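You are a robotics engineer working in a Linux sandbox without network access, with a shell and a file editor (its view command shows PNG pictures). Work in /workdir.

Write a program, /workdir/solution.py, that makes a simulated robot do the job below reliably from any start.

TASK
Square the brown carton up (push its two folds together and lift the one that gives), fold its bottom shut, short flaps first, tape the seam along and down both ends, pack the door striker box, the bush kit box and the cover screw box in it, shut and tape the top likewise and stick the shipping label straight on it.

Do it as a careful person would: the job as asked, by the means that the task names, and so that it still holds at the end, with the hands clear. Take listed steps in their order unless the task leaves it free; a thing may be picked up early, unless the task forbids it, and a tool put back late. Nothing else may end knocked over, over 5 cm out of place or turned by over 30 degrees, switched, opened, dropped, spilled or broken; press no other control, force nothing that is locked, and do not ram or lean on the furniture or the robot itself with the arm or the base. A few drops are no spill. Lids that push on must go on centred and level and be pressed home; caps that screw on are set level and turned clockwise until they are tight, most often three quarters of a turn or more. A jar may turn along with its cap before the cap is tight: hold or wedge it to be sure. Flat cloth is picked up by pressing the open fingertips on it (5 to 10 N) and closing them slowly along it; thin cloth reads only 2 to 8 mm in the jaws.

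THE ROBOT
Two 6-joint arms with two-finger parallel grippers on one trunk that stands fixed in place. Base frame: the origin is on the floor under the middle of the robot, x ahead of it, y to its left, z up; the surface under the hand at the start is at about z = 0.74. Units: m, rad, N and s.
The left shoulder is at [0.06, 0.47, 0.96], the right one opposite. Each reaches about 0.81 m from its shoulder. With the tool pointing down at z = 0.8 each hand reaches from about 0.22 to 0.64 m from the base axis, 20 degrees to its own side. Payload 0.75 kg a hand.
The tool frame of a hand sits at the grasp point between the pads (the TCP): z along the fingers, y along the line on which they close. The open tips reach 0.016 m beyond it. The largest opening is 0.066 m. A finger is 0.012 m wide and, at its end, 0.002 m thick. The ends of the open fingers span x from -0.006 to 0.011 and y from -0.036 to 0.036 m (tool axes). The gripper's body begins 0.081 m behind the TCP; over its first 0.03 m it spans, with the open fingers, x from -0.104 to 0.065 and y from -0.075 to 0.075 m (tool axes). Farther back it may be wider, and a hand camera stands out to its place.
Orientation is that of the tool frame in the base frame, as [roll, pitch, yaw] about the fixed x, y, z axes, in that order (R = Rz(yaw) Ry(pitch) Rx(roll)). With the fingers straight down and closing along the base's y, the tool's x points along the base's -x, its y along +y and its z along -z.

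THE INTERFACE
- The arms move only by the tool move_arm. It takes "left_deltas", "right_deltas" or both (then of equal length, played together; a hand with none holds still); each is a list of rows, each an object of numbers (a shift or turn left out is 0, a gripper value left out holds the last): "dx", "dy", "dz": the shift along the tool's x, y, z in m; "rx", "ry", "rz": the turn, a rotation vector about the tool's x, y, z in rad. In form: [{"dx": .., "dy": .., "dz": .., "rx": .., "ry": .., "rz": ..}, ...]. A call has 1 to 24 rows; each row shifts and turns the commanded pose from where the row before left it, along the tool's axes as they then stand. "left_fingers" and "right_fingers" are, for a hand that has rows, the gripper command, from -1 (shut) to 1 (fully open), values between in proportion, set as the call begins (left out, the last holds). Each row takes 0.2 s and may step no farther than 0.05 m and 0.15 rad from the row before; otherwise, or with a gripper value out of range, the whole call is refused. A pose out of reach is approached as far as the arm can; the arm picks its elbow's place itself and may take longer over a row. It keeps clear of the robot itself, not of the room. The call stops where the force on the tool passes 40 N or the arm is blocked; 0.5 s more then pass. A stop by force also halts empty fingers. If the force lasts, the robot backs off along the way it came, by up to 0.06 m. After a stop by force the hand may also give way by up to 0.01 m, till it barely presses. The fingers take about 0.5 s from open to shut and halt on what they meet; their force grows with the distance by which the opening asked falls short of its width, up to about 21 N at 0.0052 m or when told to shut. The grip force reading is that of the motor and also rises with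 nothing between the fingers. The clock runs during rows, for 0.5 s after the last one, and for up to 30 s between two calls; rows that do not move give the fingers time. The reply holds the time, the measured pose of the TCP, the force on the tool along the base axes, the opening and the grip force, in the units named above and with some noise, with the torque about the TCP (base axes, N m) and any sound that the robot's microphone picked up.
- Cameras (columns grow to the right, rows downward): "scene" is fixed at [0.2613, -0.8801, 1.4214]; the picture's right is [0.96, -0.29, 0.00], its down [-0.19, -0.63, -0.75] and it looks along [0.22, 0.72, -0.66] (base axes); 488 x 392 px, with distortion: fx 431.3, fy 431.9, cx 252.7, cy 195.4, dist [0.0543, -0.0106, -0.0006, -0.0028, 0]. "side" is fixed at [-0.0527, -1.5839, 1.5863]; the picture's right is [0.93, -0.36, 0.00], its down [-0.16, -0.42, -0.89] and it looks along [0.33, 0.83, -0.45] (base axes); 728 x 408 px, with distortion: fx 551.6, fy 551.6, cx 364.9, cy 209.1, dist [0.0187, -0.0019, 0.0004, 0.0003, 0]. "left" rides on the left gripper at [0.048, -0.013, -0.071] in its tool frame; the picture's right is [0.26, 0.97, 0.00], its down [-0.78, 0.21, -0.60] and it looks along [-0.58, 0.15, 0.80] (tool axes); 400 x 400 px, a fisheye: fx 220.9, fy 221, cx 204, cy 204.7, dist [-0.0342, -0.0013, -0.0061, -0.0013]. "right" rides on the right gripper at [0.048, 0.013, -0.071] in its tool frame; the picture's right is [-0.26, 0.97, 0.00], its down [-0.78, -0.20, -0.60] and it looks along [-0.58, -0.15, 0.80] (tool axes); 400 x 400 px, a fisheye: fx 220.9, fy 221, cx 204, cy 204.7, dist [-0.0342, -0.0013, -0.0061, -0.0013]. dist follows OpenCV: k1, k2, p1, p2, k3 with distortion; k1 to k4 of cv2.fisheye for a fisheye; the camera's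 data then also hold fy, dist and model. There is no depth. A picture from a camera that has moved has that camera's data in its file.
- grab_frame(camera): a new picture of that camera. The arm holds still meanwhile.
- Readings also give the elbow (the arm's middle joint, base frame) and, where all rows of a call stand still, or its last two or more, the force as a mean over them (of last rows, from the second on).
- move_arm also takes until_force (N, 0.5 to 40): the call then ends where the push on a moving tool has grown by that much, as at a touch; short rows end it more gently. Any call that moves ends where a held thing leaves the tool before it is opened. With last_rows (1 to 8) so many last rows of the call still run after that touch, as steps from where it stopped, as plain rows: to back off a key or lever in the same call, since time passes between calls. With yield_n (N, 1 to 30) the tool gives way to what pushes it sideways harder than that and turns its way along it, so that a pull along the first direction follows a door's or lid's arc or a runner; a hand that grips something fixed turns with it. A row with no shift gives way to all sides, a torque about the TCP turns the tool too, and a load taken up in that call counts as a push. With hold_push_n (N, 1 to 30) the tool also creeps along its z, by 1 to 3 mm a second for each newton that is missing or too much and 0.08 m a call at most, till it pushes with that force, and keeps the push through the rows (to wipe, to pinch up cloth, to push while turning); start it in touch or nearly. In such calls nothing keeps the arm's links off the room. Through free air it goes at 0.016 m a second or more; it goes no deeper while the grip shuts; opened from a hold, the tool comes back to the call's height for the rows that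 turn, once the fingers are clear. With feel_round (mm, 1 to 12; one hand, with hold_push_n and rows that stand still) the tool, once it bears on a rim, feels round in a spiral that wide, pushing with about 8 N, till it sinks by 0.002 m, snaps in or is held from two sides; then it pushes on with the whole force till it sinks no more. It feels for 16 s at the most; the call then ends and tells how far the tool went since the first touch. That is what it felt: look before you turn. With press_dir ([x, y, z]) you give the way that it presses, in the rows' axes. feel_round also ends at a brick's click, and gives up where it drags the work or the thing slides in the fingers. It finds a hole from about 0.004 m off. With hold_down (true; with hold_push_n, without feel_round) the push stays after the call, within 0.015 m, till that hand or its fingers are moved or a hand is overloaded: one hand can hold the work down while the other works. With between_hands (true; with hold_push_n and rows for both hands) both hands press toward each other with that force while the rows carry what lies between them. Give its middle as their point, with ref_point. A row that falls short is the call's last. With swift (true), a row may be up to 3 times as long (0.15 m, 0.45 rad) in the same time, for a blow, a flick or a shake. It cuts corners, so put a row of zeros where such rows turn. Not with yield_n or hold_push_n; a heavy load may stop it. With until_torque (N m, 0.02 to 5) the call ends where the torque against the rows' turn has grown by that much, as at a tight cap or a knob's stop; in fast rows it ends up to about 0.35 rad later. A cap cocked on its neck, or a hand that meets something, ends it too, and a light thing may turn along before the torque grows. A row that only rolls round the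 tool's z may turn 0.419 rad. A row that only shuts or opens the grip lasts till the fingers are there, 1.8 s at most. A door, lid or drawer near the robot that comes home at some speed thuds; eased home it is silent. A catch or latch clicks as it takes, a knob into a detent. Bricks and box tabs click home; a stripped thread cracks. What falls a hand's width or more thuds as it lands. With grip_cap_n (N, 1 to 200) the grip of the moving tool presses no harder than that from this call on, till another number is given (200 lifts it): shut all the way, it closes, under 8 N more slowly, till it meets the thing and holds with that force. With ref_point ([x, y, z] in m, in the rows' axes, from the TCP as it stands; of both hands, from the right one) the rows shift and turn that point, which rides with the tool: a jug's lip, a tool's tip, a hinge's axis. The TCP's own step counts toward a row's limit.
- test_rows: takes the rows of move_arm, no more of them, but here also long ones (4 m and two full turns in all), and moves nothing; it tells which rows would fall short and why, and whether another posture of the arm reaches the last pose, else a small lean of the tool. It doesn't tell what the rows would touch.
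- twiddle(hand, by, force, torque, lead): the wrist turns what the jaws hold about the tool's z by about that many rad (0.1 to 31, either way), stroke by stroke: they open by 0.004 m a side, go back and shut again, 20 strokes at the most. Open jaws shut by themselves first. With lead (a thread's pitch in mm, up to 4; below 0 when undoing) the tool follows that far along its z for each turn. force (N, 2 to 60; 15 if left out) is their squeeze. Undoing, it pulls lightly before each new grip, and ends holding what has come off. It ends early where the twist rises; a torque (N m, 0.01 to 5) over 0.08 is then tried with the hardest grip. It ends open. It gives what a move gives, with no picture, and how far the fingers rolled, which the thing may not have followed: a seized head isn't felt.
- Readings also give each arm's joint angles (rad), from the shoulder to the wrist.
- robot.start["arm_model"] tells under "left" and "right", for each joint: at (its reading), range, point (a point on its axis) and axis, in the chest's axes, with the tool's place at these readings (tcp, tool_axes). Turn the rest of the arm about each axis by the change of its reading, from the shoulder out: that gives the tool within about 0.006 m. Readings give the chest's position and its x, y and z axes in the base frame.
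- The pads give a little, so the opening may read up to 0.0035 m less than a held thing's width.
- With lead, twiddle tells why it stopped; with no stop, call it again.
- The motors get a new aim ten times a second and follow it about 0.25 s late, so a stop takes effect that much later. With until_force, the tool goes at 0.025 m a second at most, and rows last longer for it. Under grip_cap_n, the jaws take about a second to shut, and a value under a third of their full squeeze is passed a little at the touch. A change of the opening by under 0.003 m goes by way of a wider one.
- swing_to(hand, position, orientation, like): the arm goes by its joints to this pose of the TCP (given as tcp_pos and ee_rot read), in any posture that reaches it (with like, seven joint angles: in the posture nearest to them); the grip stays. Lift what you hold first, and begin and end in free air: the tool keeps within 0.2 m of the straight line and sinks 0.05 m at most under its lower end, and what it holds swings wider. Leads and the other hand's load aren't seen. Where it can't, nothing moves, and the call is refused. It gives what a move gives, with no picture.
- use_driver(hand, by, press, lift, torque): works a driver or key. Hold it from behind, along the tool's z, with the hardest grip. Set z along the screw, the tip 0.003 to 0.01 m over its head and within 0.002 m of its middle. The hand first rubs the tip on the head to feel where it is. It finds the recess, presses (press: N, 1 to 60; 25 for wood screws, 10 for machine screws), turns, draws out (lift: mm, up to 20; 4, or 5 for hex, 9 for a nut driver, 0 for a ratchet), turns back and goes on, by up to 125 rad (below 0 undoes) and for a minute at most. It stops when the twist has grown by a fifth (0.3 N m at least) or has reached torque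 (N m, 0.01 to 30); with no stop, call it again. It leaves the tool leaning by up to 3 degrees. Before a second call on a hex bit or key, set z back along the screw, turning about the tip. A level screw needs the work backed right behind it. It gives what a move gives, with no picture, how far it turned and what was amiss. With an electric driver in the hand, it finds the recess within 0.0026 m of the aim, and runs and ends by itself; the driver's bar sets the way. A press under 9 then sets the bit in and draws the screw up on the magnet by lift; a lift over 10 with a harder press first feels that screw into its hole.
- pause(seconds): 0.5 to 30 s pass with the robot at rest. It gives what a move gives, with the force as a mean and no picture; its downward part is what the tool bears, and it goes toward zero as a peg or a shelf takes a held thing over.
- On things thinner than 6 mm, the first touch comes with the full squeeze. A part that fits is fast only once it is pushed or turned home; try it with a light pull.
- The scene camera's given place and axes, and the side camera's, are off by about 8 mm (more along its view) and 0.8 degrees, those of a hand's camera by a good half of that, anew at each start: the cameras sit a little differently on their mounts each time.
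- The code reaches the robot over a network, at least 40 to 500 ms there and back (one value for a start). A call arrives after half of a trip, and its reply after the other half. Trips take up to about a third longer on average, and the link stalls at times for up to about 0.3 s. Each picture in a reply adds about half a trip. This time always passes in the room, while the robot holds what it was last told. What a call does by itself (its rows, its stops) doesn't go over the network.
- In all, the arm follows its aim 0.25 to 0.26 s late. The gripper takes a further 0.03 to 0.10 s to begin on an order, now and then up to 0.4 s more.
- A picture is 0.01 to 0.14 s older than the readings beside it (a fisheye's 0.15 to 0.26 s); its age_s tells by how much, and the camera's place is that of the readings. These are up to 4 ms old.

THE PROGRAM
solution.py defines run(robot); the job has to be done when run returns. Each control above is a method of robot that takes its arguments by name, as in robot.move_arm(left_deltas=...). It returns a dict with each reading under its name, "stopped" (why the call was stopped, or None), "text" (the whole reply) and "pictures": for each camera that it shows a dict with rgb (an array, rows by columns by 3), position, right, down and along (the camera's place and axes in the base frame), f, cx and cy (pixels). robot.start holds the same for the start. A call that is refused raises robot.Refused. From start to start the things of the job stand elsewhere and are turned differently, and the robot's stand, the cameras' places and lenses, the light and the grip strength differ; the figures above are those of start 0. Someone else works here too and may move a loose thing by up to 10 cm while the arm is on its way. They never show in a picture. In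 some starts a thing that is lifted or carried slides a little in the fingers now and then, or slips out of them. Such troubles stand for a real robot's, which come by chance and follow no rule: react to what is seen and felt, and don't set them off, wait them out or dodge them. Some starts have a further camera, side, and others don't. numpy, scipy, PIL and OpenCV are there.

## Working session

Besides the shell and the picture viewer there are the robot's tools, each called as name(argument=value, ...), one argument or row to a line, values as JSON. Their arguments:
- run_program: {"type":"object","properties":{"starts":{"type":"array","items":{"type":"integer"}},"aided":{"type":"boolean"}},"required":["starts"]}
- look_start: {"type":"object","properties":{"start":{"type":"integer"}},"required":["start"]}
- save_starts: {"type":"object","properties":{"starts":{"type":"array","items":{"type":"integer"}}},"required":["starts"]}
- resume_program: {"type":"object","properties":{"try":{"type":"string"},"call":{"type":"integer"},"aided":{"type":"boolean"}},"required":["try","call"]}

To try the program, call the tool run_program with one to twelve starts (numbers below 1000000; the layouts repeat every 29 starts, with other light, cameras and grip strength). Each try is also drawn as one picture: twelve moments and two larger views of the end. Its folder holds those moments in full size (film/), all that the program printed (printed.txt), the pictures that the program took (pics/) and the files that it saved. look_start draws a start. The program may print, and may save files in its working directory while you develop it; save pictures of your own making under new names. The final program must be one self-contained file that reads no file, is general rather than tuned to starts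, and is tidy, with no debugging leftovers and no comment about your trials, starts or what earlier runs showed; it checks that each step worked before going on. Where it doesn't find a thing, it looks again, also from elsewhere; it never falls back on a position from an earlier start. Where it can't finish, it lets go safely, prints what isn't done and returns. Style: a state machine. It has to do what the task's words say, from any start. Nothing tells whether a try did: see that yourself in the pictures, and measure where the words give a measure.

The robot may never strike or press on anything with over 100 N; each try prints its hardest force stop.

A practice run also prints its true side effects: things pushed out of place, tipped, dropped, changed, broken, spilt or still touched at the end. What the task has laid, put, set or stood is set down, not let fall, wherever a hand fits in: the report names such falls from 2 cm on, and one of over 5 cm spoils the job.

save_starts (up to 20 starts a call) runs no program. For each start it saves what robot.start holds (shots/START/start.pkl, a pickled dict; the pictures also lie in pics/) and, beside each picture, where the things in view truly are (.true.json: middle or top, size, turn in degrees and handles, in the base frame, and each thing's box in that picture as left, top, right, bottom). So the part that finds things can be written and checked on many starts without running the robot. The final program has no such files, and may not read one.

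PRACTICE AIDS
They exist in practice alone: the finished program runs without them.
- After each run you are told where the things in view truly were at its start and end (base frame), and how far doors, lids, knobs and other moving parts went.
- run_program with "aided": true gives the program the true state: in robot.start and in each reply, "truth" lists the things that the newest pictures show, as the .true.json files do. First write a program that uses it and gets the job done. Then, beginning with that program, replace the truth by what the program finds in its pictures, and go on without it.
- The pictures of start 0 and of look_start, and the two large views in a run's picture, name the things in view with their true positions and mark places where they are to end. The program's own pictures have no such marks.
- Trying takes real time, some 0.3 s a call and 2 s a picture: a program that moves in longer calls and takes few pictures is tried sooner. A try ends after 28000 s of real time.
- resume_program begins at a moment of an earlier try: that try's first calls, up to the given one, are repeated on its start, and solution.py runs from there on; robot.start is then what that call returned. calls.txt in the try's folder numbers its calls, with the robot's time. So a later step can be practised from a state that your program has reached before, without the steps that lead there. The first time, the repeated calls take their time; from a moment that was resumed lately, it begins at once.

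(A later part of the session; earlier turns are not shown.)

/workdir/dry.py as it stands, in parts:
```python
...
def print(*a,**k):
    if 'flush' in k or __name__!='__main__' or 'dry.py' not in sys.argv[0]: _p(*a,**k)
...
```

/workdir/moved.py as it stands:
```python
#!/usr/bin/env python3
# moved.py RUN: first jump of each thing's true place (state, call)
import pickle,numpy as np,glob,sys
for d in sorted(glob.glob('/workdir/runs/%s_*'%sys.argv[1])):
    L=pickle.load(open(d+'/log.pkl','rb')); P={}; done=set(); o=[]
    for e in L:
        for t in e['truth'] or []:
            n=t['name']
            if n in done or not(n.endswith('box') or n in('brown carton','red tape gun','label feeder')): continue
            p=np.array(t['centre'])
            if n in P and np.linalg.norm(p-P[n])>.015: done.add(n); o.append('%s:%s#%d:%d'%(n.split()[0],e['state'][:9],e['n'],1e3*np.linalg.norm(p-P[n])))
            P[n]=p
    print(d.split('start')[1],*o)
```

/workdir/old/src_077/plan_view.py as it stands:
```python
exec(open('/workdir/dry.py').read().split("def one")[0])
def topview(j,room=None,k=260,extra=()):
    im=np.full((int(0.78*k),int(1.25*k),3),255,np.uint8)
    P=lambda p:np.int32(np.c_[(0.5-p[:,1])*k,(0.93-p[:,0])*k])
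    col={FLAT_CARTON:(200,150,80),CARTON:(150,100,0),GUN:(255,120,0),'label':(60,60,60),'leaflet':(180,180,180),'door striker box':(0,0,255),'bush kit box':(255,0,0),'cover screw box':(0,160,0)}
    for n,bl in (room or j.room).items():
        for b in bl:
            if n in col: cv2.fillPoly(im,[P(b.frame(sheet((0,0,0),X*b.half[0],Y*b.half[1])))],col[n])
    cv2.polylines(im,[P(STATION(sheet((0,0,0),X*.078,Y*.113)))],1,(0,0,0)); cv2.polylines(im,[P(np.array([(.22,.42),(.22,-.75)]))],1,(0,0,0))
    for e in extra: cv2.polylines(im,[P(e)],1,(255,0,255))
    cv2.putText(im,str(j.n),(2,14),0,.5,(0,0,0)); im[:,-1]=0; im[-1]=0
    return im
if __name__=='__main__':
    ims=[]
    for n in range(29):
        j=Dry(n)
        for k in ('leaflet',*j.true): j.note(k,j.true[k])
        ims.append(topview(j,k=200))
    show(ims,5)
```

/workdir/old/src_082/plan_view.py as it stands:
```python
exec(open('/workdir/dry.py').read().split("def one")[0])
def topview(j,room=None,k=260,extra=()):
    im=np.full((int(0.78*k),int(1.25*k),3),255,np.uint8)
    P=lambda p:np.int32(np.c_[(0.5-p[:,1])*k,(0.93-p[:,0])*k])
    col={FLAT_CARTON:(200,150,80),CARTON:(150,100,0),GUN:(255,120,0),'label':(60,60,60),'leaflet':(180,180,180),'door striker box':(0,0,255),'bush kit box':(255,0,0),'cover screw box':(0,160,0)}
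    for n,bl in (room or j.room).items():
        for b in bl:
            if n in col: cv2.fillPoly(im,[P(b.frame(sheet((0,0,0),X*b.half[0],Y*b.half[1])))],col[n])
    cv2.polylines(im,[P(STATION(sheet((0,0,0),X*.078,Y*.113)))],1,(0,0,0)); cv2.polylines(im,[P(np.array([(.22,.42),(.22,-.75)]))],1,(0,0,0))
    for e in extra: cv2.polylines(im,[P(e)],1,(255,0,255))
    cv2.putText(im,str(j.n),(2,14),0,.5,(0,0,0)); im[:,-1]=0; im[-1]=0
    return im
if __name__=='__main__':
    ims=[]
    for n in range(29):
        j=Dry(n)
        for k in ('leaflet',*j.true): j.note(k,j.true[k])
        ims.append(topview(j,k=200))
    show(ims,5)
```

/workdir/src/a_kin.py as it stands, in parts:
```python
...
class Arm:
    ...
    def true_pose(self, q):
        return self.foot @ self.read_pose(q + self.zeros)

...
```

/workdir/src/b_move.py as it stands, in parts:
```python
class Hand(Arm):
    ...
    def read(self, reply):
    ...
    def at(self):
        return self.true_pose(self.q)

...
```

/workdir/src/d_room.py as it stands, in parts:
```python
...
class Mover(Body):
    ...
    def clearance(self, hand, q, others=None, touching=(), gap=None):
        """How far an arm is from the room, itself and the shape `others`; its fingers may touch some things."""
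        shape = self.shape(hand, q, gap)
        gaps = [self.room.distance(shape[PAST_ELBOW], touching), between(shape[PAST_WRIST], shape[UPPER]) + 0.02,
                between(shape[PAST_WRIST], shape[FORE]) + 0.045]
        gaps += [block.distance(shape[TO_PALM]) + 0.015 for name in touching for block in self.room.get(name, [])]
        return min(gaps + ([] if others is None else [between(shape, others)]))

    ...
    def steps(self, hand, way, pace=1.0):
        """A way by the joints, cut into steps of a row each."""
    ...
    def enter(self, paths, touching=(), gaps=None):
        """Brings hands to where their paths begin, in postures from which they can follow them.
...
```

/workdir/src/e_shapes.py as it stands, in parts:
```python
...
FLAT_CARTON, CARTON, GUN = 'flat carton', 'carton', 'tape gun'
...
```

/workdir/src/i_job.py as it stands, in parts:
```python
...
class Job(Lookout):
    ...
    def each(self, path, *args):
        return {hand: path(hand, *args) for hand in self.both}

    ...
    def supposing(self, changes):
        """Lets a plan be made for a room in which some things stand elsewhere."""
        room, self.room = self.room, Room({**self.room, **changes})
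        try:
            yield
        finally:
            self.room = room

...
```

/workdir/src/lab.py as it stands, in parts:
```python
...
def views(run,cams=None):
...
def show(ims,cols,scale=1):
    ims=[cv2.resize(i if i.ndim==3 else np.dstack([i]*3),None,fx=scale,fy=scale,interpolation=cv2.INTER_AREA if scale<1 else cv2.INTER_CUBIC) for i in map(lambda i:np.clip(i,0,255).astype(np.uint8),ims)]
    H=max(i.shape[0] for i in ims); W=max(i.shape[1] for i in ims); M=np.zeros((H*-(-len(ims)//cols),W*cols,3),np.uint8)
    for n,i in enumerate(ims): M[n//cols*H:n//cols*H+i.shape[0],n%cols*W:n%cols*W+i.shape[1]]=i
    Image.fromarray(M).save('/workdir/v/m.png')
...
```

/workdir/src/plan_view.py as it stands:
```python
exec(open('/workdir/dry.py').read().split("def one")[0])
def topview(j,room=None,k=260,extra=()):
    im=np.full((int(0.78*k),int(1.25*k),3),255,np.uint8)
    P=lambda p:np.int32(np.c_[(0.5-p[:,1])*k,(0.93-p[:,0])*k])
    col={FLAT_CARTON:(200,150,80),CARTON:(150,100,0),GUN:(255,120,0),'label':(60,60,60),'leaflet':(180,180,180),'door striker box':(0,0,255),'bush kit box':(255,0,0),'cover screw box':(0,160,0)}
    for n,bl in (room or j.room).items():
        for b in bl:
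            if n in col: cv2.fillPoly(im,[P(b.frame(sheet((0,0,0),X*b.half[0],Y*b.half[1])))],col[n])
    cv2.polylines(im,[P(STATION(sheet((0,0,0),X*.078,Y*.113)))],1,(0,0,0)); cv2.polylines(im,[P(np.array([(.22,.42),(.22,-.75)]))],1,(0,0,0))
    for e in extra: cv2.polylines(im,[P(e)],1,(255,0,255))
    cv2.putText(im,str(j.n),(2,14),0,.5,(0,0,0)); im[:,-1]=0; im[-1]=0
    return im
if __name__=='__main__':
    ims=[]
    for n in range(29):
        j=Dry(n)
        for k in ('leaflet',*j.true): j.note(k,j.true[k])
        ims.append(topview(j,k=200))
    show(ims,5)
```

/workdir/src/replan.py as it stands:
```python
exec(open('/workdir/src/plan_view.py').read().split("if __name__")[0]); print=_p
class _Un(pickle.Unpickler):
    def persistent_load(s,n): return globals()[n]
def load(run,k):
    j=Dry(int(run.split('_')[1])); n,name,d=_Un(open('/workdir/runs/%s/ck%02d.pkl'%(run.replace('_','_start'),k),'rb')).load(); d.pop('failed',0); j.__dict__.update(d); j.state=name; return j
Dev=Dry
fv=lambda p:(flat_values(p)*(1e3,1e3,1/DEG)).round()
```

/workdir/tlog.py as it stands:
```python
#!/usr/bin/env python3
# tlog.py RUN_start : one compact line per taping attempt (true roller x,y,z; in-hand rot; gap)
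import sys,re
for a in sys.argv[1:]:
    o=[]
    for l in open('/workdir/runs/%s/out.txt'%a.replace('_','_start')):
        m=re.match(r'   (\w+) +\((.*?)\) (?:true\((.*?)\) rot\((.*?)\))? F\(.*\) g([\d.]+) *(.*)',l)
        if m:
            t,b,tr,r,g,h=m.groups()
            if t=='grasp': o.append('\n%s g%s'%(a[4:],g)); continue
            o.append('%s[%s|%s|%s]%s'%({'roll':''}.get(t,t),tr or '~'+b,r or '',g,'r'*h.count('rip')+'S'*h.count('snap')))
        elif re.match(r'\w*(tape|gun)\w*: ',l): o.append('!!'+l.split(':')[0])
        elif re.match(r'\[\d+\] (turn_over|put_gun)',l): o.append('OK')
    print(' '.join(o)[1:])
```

View /workdir/v/m.png

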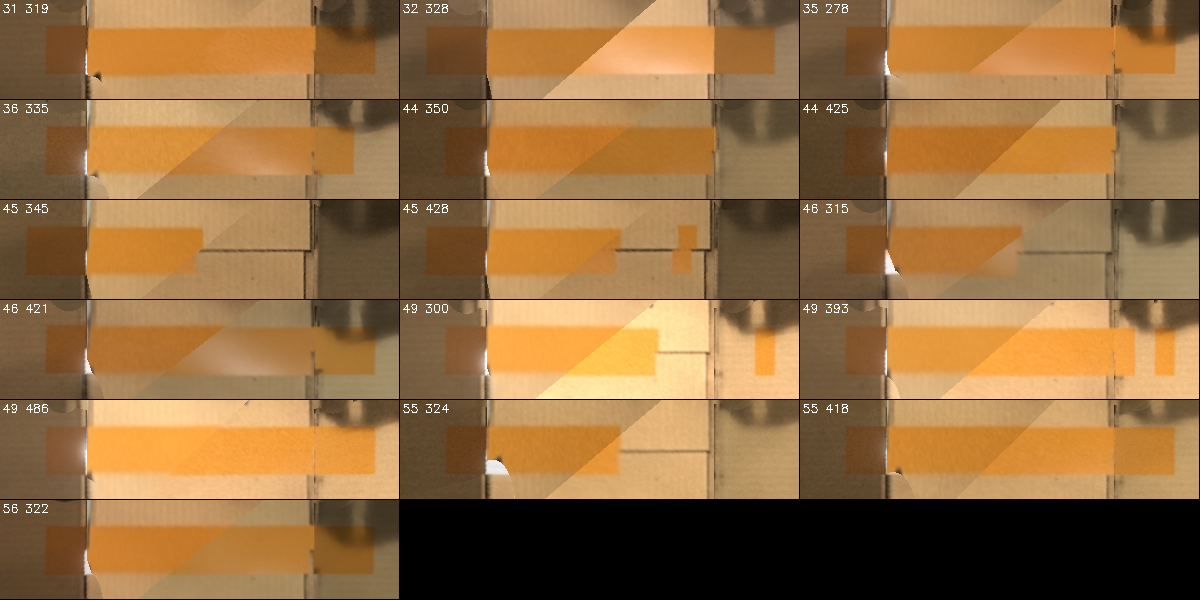

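```bash
cd /workdir && for s in 31 32 35 36 38 44 45 46 49 55 56; do grep -A4 "^   land" runs/086_start$s/out.txt | grep -E "^   (land|roll)" | sed -E 's/^   (land|roll) +\(-?[0-9]+,(-?[0-9]+),(-?[0-9]+)\).* F\(-?[0-9]+,(-?[0-9]+),(-?[0-9]+)\) g([0-9.]+) *(.*)/\1 z\3 F\4,\5 \7/; s/rip/r/g; s/[ ,]*r/r/2g' | tr '\n' ' ' | sed "s/land/\n$s land/g; s/roll/|/g"; done; echo; ./tlog.py 086_45 086_46 086_55 086_49 086_31 086_32 086_35 086_56 | grep round | sed -E 's/ g2.*land\[[^r]*r+ [^r]*r+ round/ round/; s/\|21\.[0-9]//g' | cut -c1-330
```

```text
31 land z11 F0,2  | z11 F-2,1rrr | z5 F-1,-3rrr 
32 land z12 F-1,3  | z12 F-3,0rrr | z12 F-3,0rrr 
35 land z9 F-1,2  | z9 F-3,0rr | z6 F-1,-2rrr 
36 land z11 F-1,2  | z11 F-4,2rrr | z11 F-4,3rrr 
38 land z8 F0,1  | z8 F-4,1rrr | z7 F-4,0rrr 
44 land z10 F1,3  | z9 F-3,2rrr | z9 F-5,2rrr 
44 land z15 F2,-2  | z12 F-4,-5 snap 
45 land z13 F-1,2  | z12 F-3,-2rr | z11 F-3,-2 snap 
45 land z12 F0,2  | z12 F-3,-1rrr | z12 F-3,-2 snapr 
46 land z11 F-1,1  | z11 F-3,-1rrr | z11 F-4,-1 snap 
46 land z11 F0,2  | z12 F-3,0rrr | z12 F-3,-1rrr 
49 land z12 F0,1  | z12 F-2,-1rrr | z12 F-4,-1r 
49 land z11 F-1,2  | z11 F-3,0rr | z11 F-4,0rrr 
49 land z12 F1,3  | z12 F-3,1rr | z11 F-5,3rrr 
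55 land z11 F0,0  | z11 F-2,-1rr | z9 F-3,-3 snap 
55 land z11 F0,3  | z10 F-3,2rrr | z10 F-4,1rrr 
56 land z10 F0,3  | z10 F-2,0rrr | z9 F-4,0rrr 
46 round[9,124,-6|1,3,2] [8,125,-10|1,3,0] [10,123,-42|2,3,1] [9,129,-44|2,3,0] round[7,127,0|1,2,2] [6,123,-15|2,2,-1|22.2]r [6,123,-54|2,2,-2|22.4]rr [7,129,-57|1,2,-4|22.8]rrS [2,143,-52|1,2,-3|22.8]rrS OK
55 round[2,133,-10|0,-1,-1] [7,125,-13|1,-1,-1]r [8,126,-50|0,-1,-2]rr [8,130,-54|0,-1,-3]rrS [8,145,-45|0,0,-3]rrS OK
49 round[6,127,-8|5,-1,1] [3,124,-17|4,-1,0] [6,124,-52|5,-1,0]S !!check_tape 
49 round[4,132,-9|1,0,0] [3,125,-16|2,-1,-1]r [3,125,-51|2,-1,-1]r [3,126,-56|3,-1,-2|22.0]rS [0,143,-49|2,-1,-2|22.0]rS !!check_tape 
49 round[3,129,-8|2,-1,0] [3,125,-18|2,-1,-1]r [5,125,-54|3,-1,-2]rr [4,127,-59|3,-1,-3|22.0]rrS [1,144,-53|3,-2,-3|22.0]rrS OK
31 round[-3,134,-11|1,-1,0] [5,124,-12|1,0,-1]r [3,123,-50|1,-1,-1]r [3,126,-54|1,-1,-2]rr [5,130,-52|1,-1,-2]rrS [-1,151,-44|1,-1,-2]rrS OK
32 round[5,128,-9|7,0,0] [9,127,-16|8,0,-1] [10,126,-52|8,0,-2]rr [10,131,-58|6,0,-4|22.4]rrS [9,146,-51|7,0,-4|22.4]rrS OK
35 round[2,132,-7|1,-1,0] [4,123,-14|0,-1,-1]r [3,124,-49|2,-1,-2]rr [5,125,-54|1,-1,-2]rrS [2,143,-44|1,-1,-2]rrS OK
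56 round[4,128,-6|4,0,0] [5,123,-14|4,0,-1] [5,123,-49|4,-1,-1]r [3,126,-53|3,-1,-2]rS [4,139,-49|4,0,-2]rS OK
```

```bash
cd /workdir
grep -A14 "^\[.*lay_gun_down" runs/086_start38/out.txt | cut -c1-220 | head -24; grep -B3 -A5 "stopped" runs/086_start55/out.txt | cut -c1-200| head -14; grep -B3 -A2 "stopped" runs/086_start32/out.txt | cut -c1-200; grep -A5 "square_up #" runs/086_start51/out.txt | cut -c1-150
```

```text
[15] lay_gun_down #278 t458 r542
   in hand 0.95 [-1.  -2.   1.7 -1.6  0.8 -0.2]
  #283 L680 r(485,-549,849)e(27,53,95)F(-1,0,-4)g0.0 heard: thud stopped in row 11 (right hand): the held thing left the tool; the commanded pose is now the measured one
lay_gun_down: a move was stopped: stopped in row 11 (right hand): the held thing left the tool; the commanded pose is now the measured one
   at Trouble [('lay_gun_down', 680), ('go', -1067)]
  #289 T yaw-59 tilt90 bbf=90.2 fbf=90.2 in[0.375,-0.094,0.911] lbf=89.9 lw=87.6 rbf=89.9 rw=87.6
[16] trouble #289
[17] recover #289 t474 r567
  #296 measure tape gun True (525,-398) 103 err (-2,10)-11.8
[18] take_gun #296 t484 r576
  #300 carton True (374,-95) 30.8 op93 (88,90,88,90) | T yaw-59 tilt90 bbf=90.1 fbf=90.1 ftf=1.1 in[0.375,-0.094,0.911] lbf=89.8 lw=87.6 rbf=89.8 rw=87.6
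  #304 measure tape gun False (525,-398) 103 err (-2,10)-11.8
  #307 measure tape gun False (525,-398) 103 err (-2,10)-11.8
  #312 measure tape gun False (516,-412) 110 err (-11,-4)-5.0
  #317 measure tape gun False (516,-412) 110 err (-11,-4)-5.0
  #116 measure bush kit box True (446,129) 92 err (-3,0)-0.3
[6] make_room #126 t220 r219
[7] square_up #126 t220 r220
  #128 L359 l(445,23,816)e(218,182,-8)F(0,0,-1)g0.0 stopped (left hand): the force on the tool passed its limit at 40 N (the readings are from after the stop); the commanded pose is now the measured o
square_up: the left arm was stopped on its way
   at Trouble [('square_up', 359), ('enter', -788), ('travel', -815)]
  #134 T yaw-95 tilt0 in[0.394,-0.108,0.818] rw=2
[8] trouble #134
[9] recover #134 t226 r228
  #145 measure flat carton True (435,-110) -95 err (-3,1)0.1
  #70 measure cover screw box True (324,19) 118 err (-1,-5)-0.4
[2] make_room #70 t146 r133
  #74 measure cover screw box True (325,19) 117 err (0,-5)-0.6
  #79 L201 l(480,317,841)e(-156,-296,-5)F(-1,2,1)g0.0 stopped in row 1 (left hand): the held thing left the tool; the commanded pose is now the measured one
make_room: the left arm was stopped on its way
   at Trouble [('make_room', 121), ('park', 196), ('set_down', 201)]
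  #85 T yaw-99 tilt0 in[0.306,-0.177,0.818] lw=2 rw=2
[7] square_up #124 t209 r229
  #132 measure flat carton True (405,-185) -103 err (4,7)0.9
[8] break_creases #149 t246 r267
[9] set_at_station #155 t257 r275
  #162 carton False (375,-90) 0.0 op90 (0,0,0,0) | T yaw-105 tilt0 in[0.364,-0.161,0.818] lw=2 rw=2
  #169 carton False (375,-90) 0.0 op90 (0,0,0,0) | T yaw-105 tilt0 in[0.364,-0.161,0.818] lw=2 rw=2
```

View /workdir/runs/086_start38/film.png

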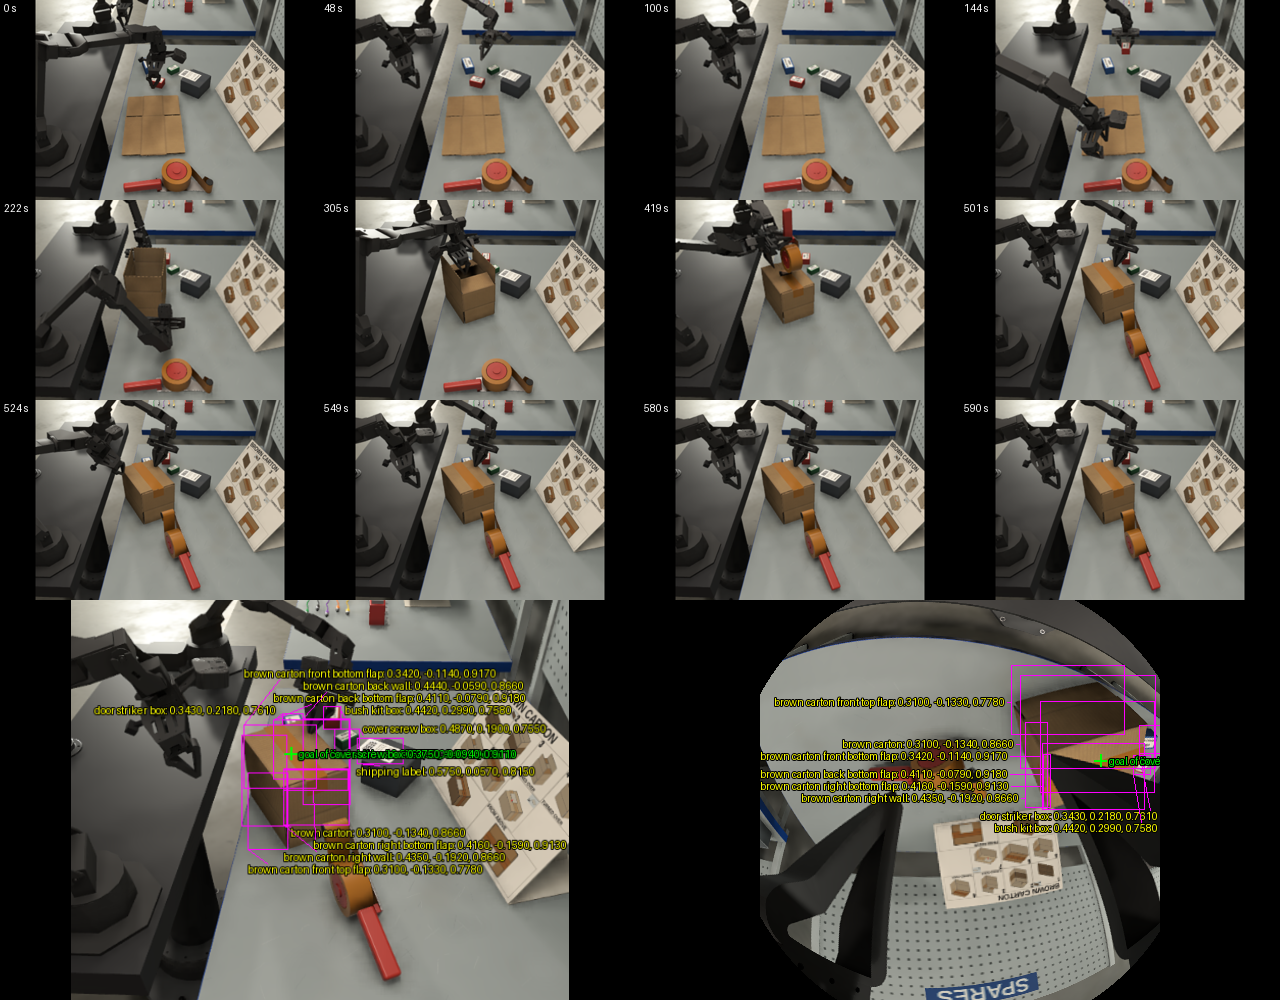

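```bash
cd /workdir && export OMP_NUM_THREADS=1 OPENBLAS_NUM_THREADS=1; sed -n 1,30p src/e_shapes.py; grep -n "def gun_faces" -A16 src/e_shapes.py | cut -d- -f2-; sed -n 1,112p src/f_see.py; python3 - <<'E'
import pickle,glob
for r in ['086_start38']+[d.split('/')[1] for d in sorted(glob.glob('runs/0[45]*'))]:
    try: L=pickle.load(open('runs/%s/log.pkl'%r,'rb'))
    except Exception: continue
    o=[(e.get('n'),e.get('cam'),t) for e in L for t in e.get('truth') or [] if t['name']=='red tape gun' and t['centre'][2]<.81 and t['tilt']>60 and e.get('kind')=='pic']
    if o: print(r,[(a,b) for a,b,_ in o][:8],{k:o[-1][2][k] for k in('centre','yaw','tilt','handles')})
E
```

```text
# ---------------------------------------------------------------- what the things look like

HALF_LONG, HALF_WIDE, CARD, FLAP = 0.11, 0.075, 0.0034, 0.075
LONG_HINGE, SHORT_HINGE = 0.051, 0.0475
FLAT = 2 * DEG
UPRIGHT, BOTTOM_UP = LONG_HINGE + CARD / 2, LONG_HINGE + FLAP       # how high the carton's middle stands
FLAT_CARTON, CARTON, GUN = 'flat carton', 'carton', 'tape gun'
BOXES = {'door striker box': ('blue', vec(0.11, 0.052, 0.042)), 'bush kit box': ('red', vec(0.07, 0.048, 0.036)),
         'cover screw box': ('green', vec(0.06, 0.04, 0.03))}
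LABEL, LABEL_END, FEEDER, FEEDER_SET = vec(0.1, 0.064, 0), vec(-0.037, 0, 0), vec(0.118, 0.12, 0.075), 0.033
HUB, ROLLER, GUN_HEIGHT = vec(0.036, 0.009, 0), vec(0.141, -0.051, 0.001), 0.029


def sheet(middle, a, b):
    return np.asarray(middle, float) + np.array([a + b, b - a, -a - b, a - b])


def disc(middle, radius):
    return np.array([middle + rz(a) @ X * radius for a in np.arange(24) * 15 * DEG])


def cuboid(frame, size):
    """The faces of a box; its frame lies in the middle of its underside."""
    half = np.diag(size) / 2
    return [frame(sheet(half[2] + s * half[i], half[i - 1], half[i - 2])) for i in range(3) for s in (1, -1)]


def carton_faces(frame, opening, upper=(0, 0, 0, 0), lower=(0, 0, 0, 0)):
70:def gun_faces(gun):
    """The red parts of the tape gun: its hub and its handle."""
    return [gun(disc(HUB + Z * 0.025, 0.037))] + cuboid(gun @ Pose((-0.0885, -0.018, -0.015)), (0.125, 0.02, 0.03))


def lying_gun_faces(place):
    return gun_faces(place + Z * GUN_HEIGHT)


def bulk(name, place, height=0.18):
    """The room that a thing takes up."""
    parts = {FLAT_CARTON: [(HALF_WIDE, 0, (0.37, 0.252, 0.012))], CARTON: [(0, 0, (0.157, 0.227, height))],
             GUN: [(-0.09, -0.018, (0.125, 0.024, 0.046)), (0.028, 0.009, (0.12, 0.1, 0.058)), (0.11, -0.035, (0.09, 0.06, 0.058))],
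             'label': [(FEEDER_SET, 0, FEEDER), (-0.035, 0, (0.03, LABEL[1], FEEDER[2]))],
             'leaflet': [(0.095 + 0.018 * k, 0, (0.19 - 0.036 * k, 0.42, 0.067 * (k + 1))) for k in range(4)]}
    return [Block(place @ Pose((x, y, 0)), size) for x, y, size in parts[name]]


# ---------------------------------------------------------------- finding and measuring

TINTS = {'brown': (1, 0, -1), 'red': (1, -1.3, 0.3), 'green': (-0.7, 1, -0.3), 'blue': (-0.7, -0.3, 1),
         'white': (0, 0.3, 0.7)}
SEARCH_MIN, SEARCH_MAX = vec(0.2, -0.85), vec(0.95, 0.5)


def tint(view, colour):
    """A picture that is the brighter the more a pixel has of the colour."""
    return cv2.GaussianBlur(view.rgb.astype(np.float32) @ np.float32(TINTS[colour]), (0, 0), 0.7)


def level_grid(low, high, step, z):
    xs, ys = np.meshgrid(np.arange(low[0], high[0], step), np.arange(low[1], high[1], step))
    return np.dstack([xs, ys, np.full_like(xs, z)])


def colour_mask(view, colour):
    rgb = cv2.GaussianBlur(view.rgb.astype(np.float32), (0, 0), 0.7) + 10
    seen = view.sample(rgb, level_grid((0.27, -0.7), (0.75, 0.4), 0.01, BENCH)).reshape(-1, 3)
    grey = seen[(seen.min(1) > 65) & (seen.max(1) < 1.3 * seen.min(1))]
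    r, g, b = np.log(rgb / (np.median(grey, 0) if len(grey) > 50 else 150)).transpose(2, 0, 1)
    masks = {'brown': (r - b > 0.3) & (r - b < 1.0) & (r - g > 0.1) & (r - g < 0.45) & (g - b > 0.12) & (r > -0.6),
             'red': (r - g > 0.45) & (g - b < 0.4 * (r - g)),
             'green': (g - r > 0.17) & (g - b > 0.1),
             'blue': (b - r > 0.35) & (b - g > 0.14),
             'white': (r > 0.18) & (b > 0)}
    return masks[colour].astype(np.uint8)


def blobs(view, mask, z, least, most):
    """The patches of a mask that lie over the bench and cover a fitting area: (middle, filled patch)."""
    for contour in cv2.findContours(mask, cv2.RETR_EXTERNAL, cv2.CHAIN_APPROX_SIMPLE)[0]:
        hull = cv2.convexHull(contour)[:, 0]
        if len(hull) < 3 or view.rays(hull)[:, 2].max() > -0.1:
            continue
        ground = view.on_level(hull, z)
        middle = (ground.min(0) + ground.max(0)) / 2
        if least < cv2.contourArea(np.float32(ground[:, :2])) < most \
                and (middle[:2] > SEARCH_MIN).all() and (middle[:2] < SEARCH_MAX).all():
            yield middle, cv2.fillConvexPoly(np.zeros_like(mask), hull, 1)


def match(view, mask, faces_at, near, span, yaws, step, rim):
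    """Where on the bench, within `span` of `near`, a shape best covers a mask: (score up to 1, place)."""
    level = np.vstack(faces_at(on_bench(0, 0, 0)))[:, 2].mean()
    lens, shadows = view.pose.p, []
    for yaw in yaws:
        faces = faces_at(on_bench(near[0], near[1], yaw))
        shadows.append([(lens + (f - lens) * (level - lens[2]) / (f[:, 2:] - lens[2]))[:, :2] - near[:2] for f in faces])
    half = int((max(np.abs(np.vstack(s)).max() for s in shadows) + rim) / step) + 1
    low = near[:2] - span
    ground = view.sample(mask.astype(np.float32), level_grid(low - half * step, near[:2] + span + half * step, step, level))
    best = -1.0, None
    for yaw, shadow in zip(yaws, shadows):
        inside = np.zeros((2 * half + 1, 2 * half + 1), np.float32)
        for face in shadow:
            cv2.fillConvexPoly(inside, np.int32((face / step + half) * 16), 1, shift=4)
        around = cv2.dilate(inside, np.ones((2 * int(rim / step) + 1,) * 2)) - inside
        scores = cv2.matchTemplate(ground, inside / inside.sum() - 0.6 * around / around.sum(), cv2.TM_CCORR)
        _, score, _, cell = cv2.minMaxLoc(scores)
        if score > best[0]:
            best = score, on_bench(*(low + vec(*cell) * step), yaw)
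    return best


def outline(view, faces):
    """Points on the outline of a shape that the robot does not hide: weights of its corners, and outward normals."""
    corners, weights, runs = np.vstack(faces), [], []
    canvas = np.zeros((view.rgb.shape[0] * 4, view.rgb.shape[1] * 4), np.uint8)
    spacing, pick, first = norm(np.ptp(corners, axis=0)) / 45, np.eye(len(corners)), 0
    for face in faces:
        border = []
        for k in range(len(face)):
            a, b = first + k, first + (k + 1) % len(face)
            count = int(norm(corners[b] - corners[a]) / spacing) + 1
            shares = (np.arange(count)[:, None] + 0.5) / count
            weights.append(pick[a] * (1 - shares) + pick[b] * shares)
            runs.append(np.tile(corners[b] - corners[a], (count, 1)))
            border += [corners[a], weights[-1] @ corners]
        first += len(face)
        cv2.fillPoly(canvas, [np.int32(np.clip(view.project(np.vstack(border)), -2000, 2000) * 64)], 1, shift=4)
    weights = np.vstack(weights)
    points = weights @ corners
    pixels = view.project(points)
    run = view.project(points + np.vstack(runs) * 0.01) - pixels
    normals = run[:, ::-1] * (1, -1) / (np.linalg.norm(run, axis=1, keepdims=True) + 1e-9)
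    behind, ahead = (cv2.remap(canvas, np.float32([(pixels + s * d * normals) * 4 for d in (0.5, 1.5, 3, 5)]), None,
                               cv2.INTER_NEAREST).mean(0) for s in (-1, 1))
    keep = (np.abs(behind - ahead) == 1) & view.shows(points)
    return weights[keep], (normals * (behind - ahead)[:, None])[keep]


def edges(image, pixels, normals, reach):
    """How far along each normal the picture falls off most steeply, and whether it does so clearly."""
    steps = np.arange(-reach - 1, reach + 1.1, 0.25)
    profiles = cv2.remap(image, np.float32(pixels[:, None] + normals[:, None] * steps[:, None]), None,
                         cv2.INTER_LINEAR, borderMode=cv2.BORDER_REPLICATE)
    fall = profiles[:, :-8] - profiles[:, 8:]
    best = (fall * (1 - 0.3 * (steps[4:-4] / reach) ** 2)).argmax(1)
    return steps[best + 4], fall[np.arange(len(best)), best] > 6


class Fit:
    """Lays the outline of `build(values)` on the edges in some views. `spread` is how far the guess may be off;
    `shares` tells for each view how much of the outline was met, `doubt` how well each value is known."""

    def __init__(self, views, colour, build, guess, spread, reaches=(24, 12, 6, 3, 3)):
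        guess, spread = np.array(guess, float), np.array(spread, float)
        images = [tint(view, colour) for view in views]
086_start38 [(284, 'scene'), (285, 'side'), (287, 'left'), (289, 'right'), (304, 'right'), (307, 'right'), (312, 'right'), (317, 'right')] {'centre': [0.527, -0.408, 0.789], 'yaw': 115.0, 'tilt': 90, 'handles': [[0.566, -0.492, 0.772]]}
```

```bash
cd /workdir && export OMP_NUM_THREADS=1 OPENBLAS_NUM_THREADS=1; sed -n 113,224p src/f_see.py; ls -d runs/04[89]* runs/05[0189]*; python3 - <<'E'
exec(open('/workdir/src/lab.py').read())
V={v.n:v for v in views('086_38') if v.n in(284,296,304,307,312)}
ims=[V[n].rgb for n in (296,304)]
for r in ('050','051','058'):
    f=sorted(glob.glob(f'runs/{r}*/film/*.png'))
    if f: ims.append(np.array(Image.open(f[-1]).convert('RGB'))[:,120:520])
show(ims,5,.7)
E
```

```text
        x = np.zeros(len(guess))
        for reach in reaches:
            faces, found = build(guess + x * spread), []
            for view, image in zip(views, images):
                weights, normals = outline(view, faces)
                pixels = view.project(weights @ np.vstack(faces))
                off, clear = edges(image, pixels, normals, reach) if len(pixels) else (pixels[:, 0], np.zeros(0, bool))
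                found.append((weights[clear], normals[clear], ((pixels * normals).sum(1) + off)[clear], len(clear)))

            def misses(x):
                corners = np.vstack(build(guess + x * spread))
                return [(view.project(w @ corners) * n).sum(1) - at for view, (w, n, at, _) in zip(views, found)]

            miss = np.concatenate(misses(x))
            slope = np.stack([np.concatenate(misses(x + d)) - miss for d in np.eye(len(x)) * 1e-3], 1) * 1e3
            weight = np.concatenate([np.full(len(f[2]), 1 if view.hand else 0.2) for view, f in zip(views, found)])
            step = np.zeros(len(x))
            for scale in np.geomspace(reach, max(reach / 8, 0.6), 15):
                trust = slope.T * weight / (1 + ((miss + slope @ step) / scale) ** 2) ** 2 / (3 * scale) ** 2
                knowledge = trust @ slope + np.eye(len(x))
                step = -np.linalg.solve(knowledge, trust @ miss + x)
            x = x + step
        middle = np.vstack(faces).mean(0)
        slack = [0.8 + (0.0008 if view.hand else 0.003) * view.f[0] / norm(middle - view.pose.p) for view in views]
        met = np.array([(np.abs(m) < s).sum() for m, s in zip(misses(x), slack)])
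        self.counts = np.array([f[3] for f in found])
        self.values, self.doubt = guess + x * spread, np.sqrt(np.diag(np.linalg.inv(knowledge))) * spread
        self.shares, self.share = met / np.maximum(self.counts, 1), met.sum() / max(self.counts.sum(), 20)


def flat_values(place):
    return vec(place.p[0], place.p[1], place.yaw)


def fit_place(views, colour, faces_at, place):
    lift = Z * (place.p[2] - BENCH)
    fit = Fit(views, colour, lambda v: faces_at(on_bench(*v[:3]) + lift + Z * v[3]), [*flat_values(place), 0], (0.03, 0.03, 0.3, 0.0006))
    return fit, on_bench(*fit.values[:3]) + lift


def turns(first, last, step):
    return np.arange(first, last, step) * DEG


def best_of(matches, least):
    score, place = max(matches, key=lambda m: m[0], default=(0, None))
    return place if score > least else None


def spot_flat(view):
    middle, span = (SEARCH_MIN + SEARCH_MAX) / 2, (SEARCH_MAX - SEARCH_MIN) / 2
    return best_of([match(view, colour_mask(view, 'brown'), flat_faces, middle, span, turns(0, 180, 3), 0.005, 0.02)], 0.5)


def right_way_round(views, place):
    """The flat carton fits its outline both ways round; the dark slots between its upper flaps tell which it is."""
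    def slots(place):
        darkness = 0.0
        for view in views:
            for v in (-0.11, -0.095, -0.08, -0.065, 0.065, 0.08, 0.095, 0.11):
                line = place(np.linspace((0.028, v, 0.011), (0.052, v, 0.011), 25))
                if view.shows(line).all():
                    red = view.sample(view.rgb, line[None])[0, :, 0]
                    darkness += 1 - red.min() / (np.median(red) + 1)
        return darkness

    turned = place @ Pose(X * 2 * HALF_WIDE, rz(np.pi))
    return turned if slots(turned) > 1.3 * slots(place) + 0.3 else place


def fit_flat(views, place):
    for _ in range(2):
        fit, place = fit_place(views, 'brown', flat_faces, right_way_round(views, place))
    return fit, place


def spot_box(view, colour, size, avoid):
    top, found = size[0] * size[1], []
    mask = cv2.morphologyEx(colour_mask(view, colour), cv2.MORPH_CLOSE, np.ones((5, 5)))
    for middle, patch in blobs(view, mask, BENCH + size[2] / 2, 0.15 * top, 4.5 * top):
        if all(block.distance(np.r_[middle, 0.025][None]) > 0 for block in avoid):
            found.append(match(view, patch, lambda p: cuboid(p, size), middle, 0.04, turns(0, 180, 7.5), 0.002, 0.01))
    return best_of(found, 0.2)


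def spot_gun(view):
    mask = colour_mask(view, 'red')
    return best_of([match(view, mask, lying_gun_faces, middle, 0.1, turns(0, 360, 5), 0.003, 0.012)
                    for middle, _ in blobs(view, mask, BENCH + 0.05, 0.002, 0.02)], 0.35)


def spot_label(view):
    """The label's place has its x toward the feeder, whose dark top shows round it."""
    white = cv2.morphologyEx(colour_mask(view, 'white'), cv2.MORPH_CLOSE, np.ones((5, 5)))
    light, found = view.rgb.max(2), []
    border = np.array([(x, y, FEEDER[2]) for x in (-0.01, 0.02, 0.05, 0.07) for y in (-0.048, 0.048)] + [(0.068, 0, FEEDER[2])])
    for middle, patch in blobs(view, white, BENCH + FEEDER[2], 0.003, 0.012):
        score, place = match(view, patch, label_faces, middle, 0.03, turns(-88, 90, 4), 0.002, 0.008)
        found.append((score - view.sample(light, place(border)[None]).mean() / light[patch > 0].mean(), place))
    return best_of(found, 0.15)


def spot_leaflet(view):
    white = cv2.morphologyEx(colour_mask(view, 'white'), cv2.MORPH_OPEN, np.ones((3, 3)))
    found = []
    for near, patch in blobs(view, white, BENCH + 0.13, 0.04, 0.5):
        for span in (0.25, 0.05):
            score, place = match(view, patch, leaflet_faces, near, span, turns(-60, 61, 4), 0.006, 0.03)
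            near = place.p
        found.append((score, place))
    return best_of(found, 0.3)

runs/048_start13
runs/049_start13
runs/050_start13
runs/051_start13
runs/058_start13
runs/059_start13
```

View /workdir/v/m.png

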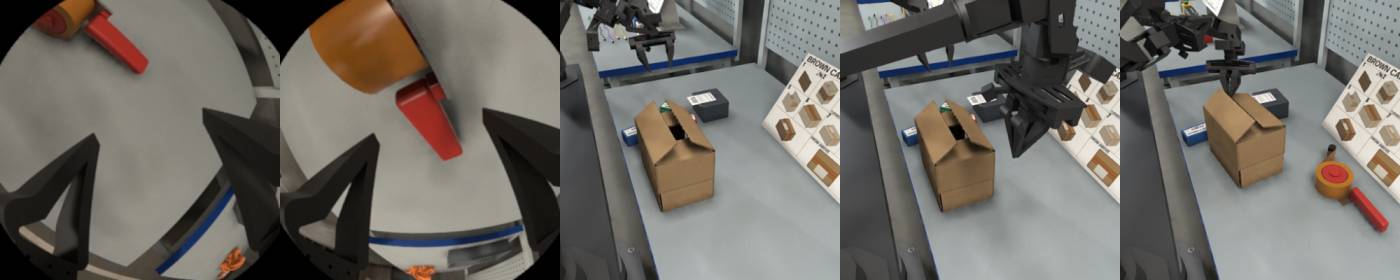

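```bash
cd /workdir && export OMP_NUM_THREADS=1 OPENBLAS_NUM_THREADS=1; sed -n 127,128p runs/086_start55/calls.txt; ./moved.py 086 | grep label; python3 - <<'E'
exec(open('/workdir/src/replan.py').read())
j=load('086_55',7); h=j.left; print(h.q.round(2), h.at.p.round(3))
def rw(hand,way):
    print(hand.side,np.round(way,2)); S=j.steps(hand,way,.5); print([round(1e3*j.clearance(hand,q)) for q in S[::3]]); print([tuple((hand.true_pose(q).p*1e3).astype(int).tolist()) for q in S[::6]]); hand.goal=hand.q=way[-1]
j.run_way=rw
with j.supposing({FLAT_CARTON: []}): j.enter(j.each(j.squaring, j.places[FLAT_CARTON]), ['bench'], {hand: 0 for hand in j.both})
E
grep -E "^\[|flat carton" runs/086_start56/out.txt | sed -n 5,14p | cut -c1-80 | tr '\n' ' '
```

```text
127 221.1 s move_arm
128 223.4 s swing_to
[ 0.41  0.92  0.86 -0.11  1.5   2.72] [0.562 0.279 0.836]
left [[ 0.41  0.92  0.86 -0.11  1.51  2.72]
 [ 0.71  0.79  1.31 -2.45 -0.82  0.12]]
[43, 42, 44, 50, 61, 68, 67, 67, 66, 66, 66, 66, 67, 67, 68, 68, 69, 69, 69, 69, 68, 61, 56, 55, 58, 56, 56, 58]
[(567, 279, 835), (601, 286, 835), (634, 285, 843), (664, 275, 857), (688, 255, 875), (703, 225, 894), (707, 186, 909), (700, 144, 918), (681, 100, 920), (650, 60, 913), (611, 29, 899), (565, 9, 878), (516, 3, 853), (467, 12, 827)]
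right [[-0.15 -0.09  2.13  0.07  0.8  -0.13]
 [ 0.02  0.28  2.12 -2.6  -0.8  -0.33]]
[93, 95, 97, 99, 100, 101, 102, 102, 103, 102, 102, 102, 94, 85, 78, 68, 59]
[(421, -522, 936), (452, -555, 937), (488, -565, 945), (522, -549, 952), (543, -513, 949), (546, -466, 933), (526, -421, 903), (484, -391, 867), (429, -385, 833)]
[5] make_room #114 t197 r212   #128 measure flat carton True (422,-233) -103 err (3,3)0.3 [6] make_room #128 t222 r241   #143 measure flat carton True (385,-218) -90 err (3,2)-0.1 [7] make_room #143 t248 r264 [8] square_up #143 t248 r265   #151 measure flat carton True (385,-216) -90 err (3,4)0.1 [9] break_creases #166 t286 r311 [10] set_at_station #172 t297 r324 [11] fold_short_flaps #192 t329 r354 
```

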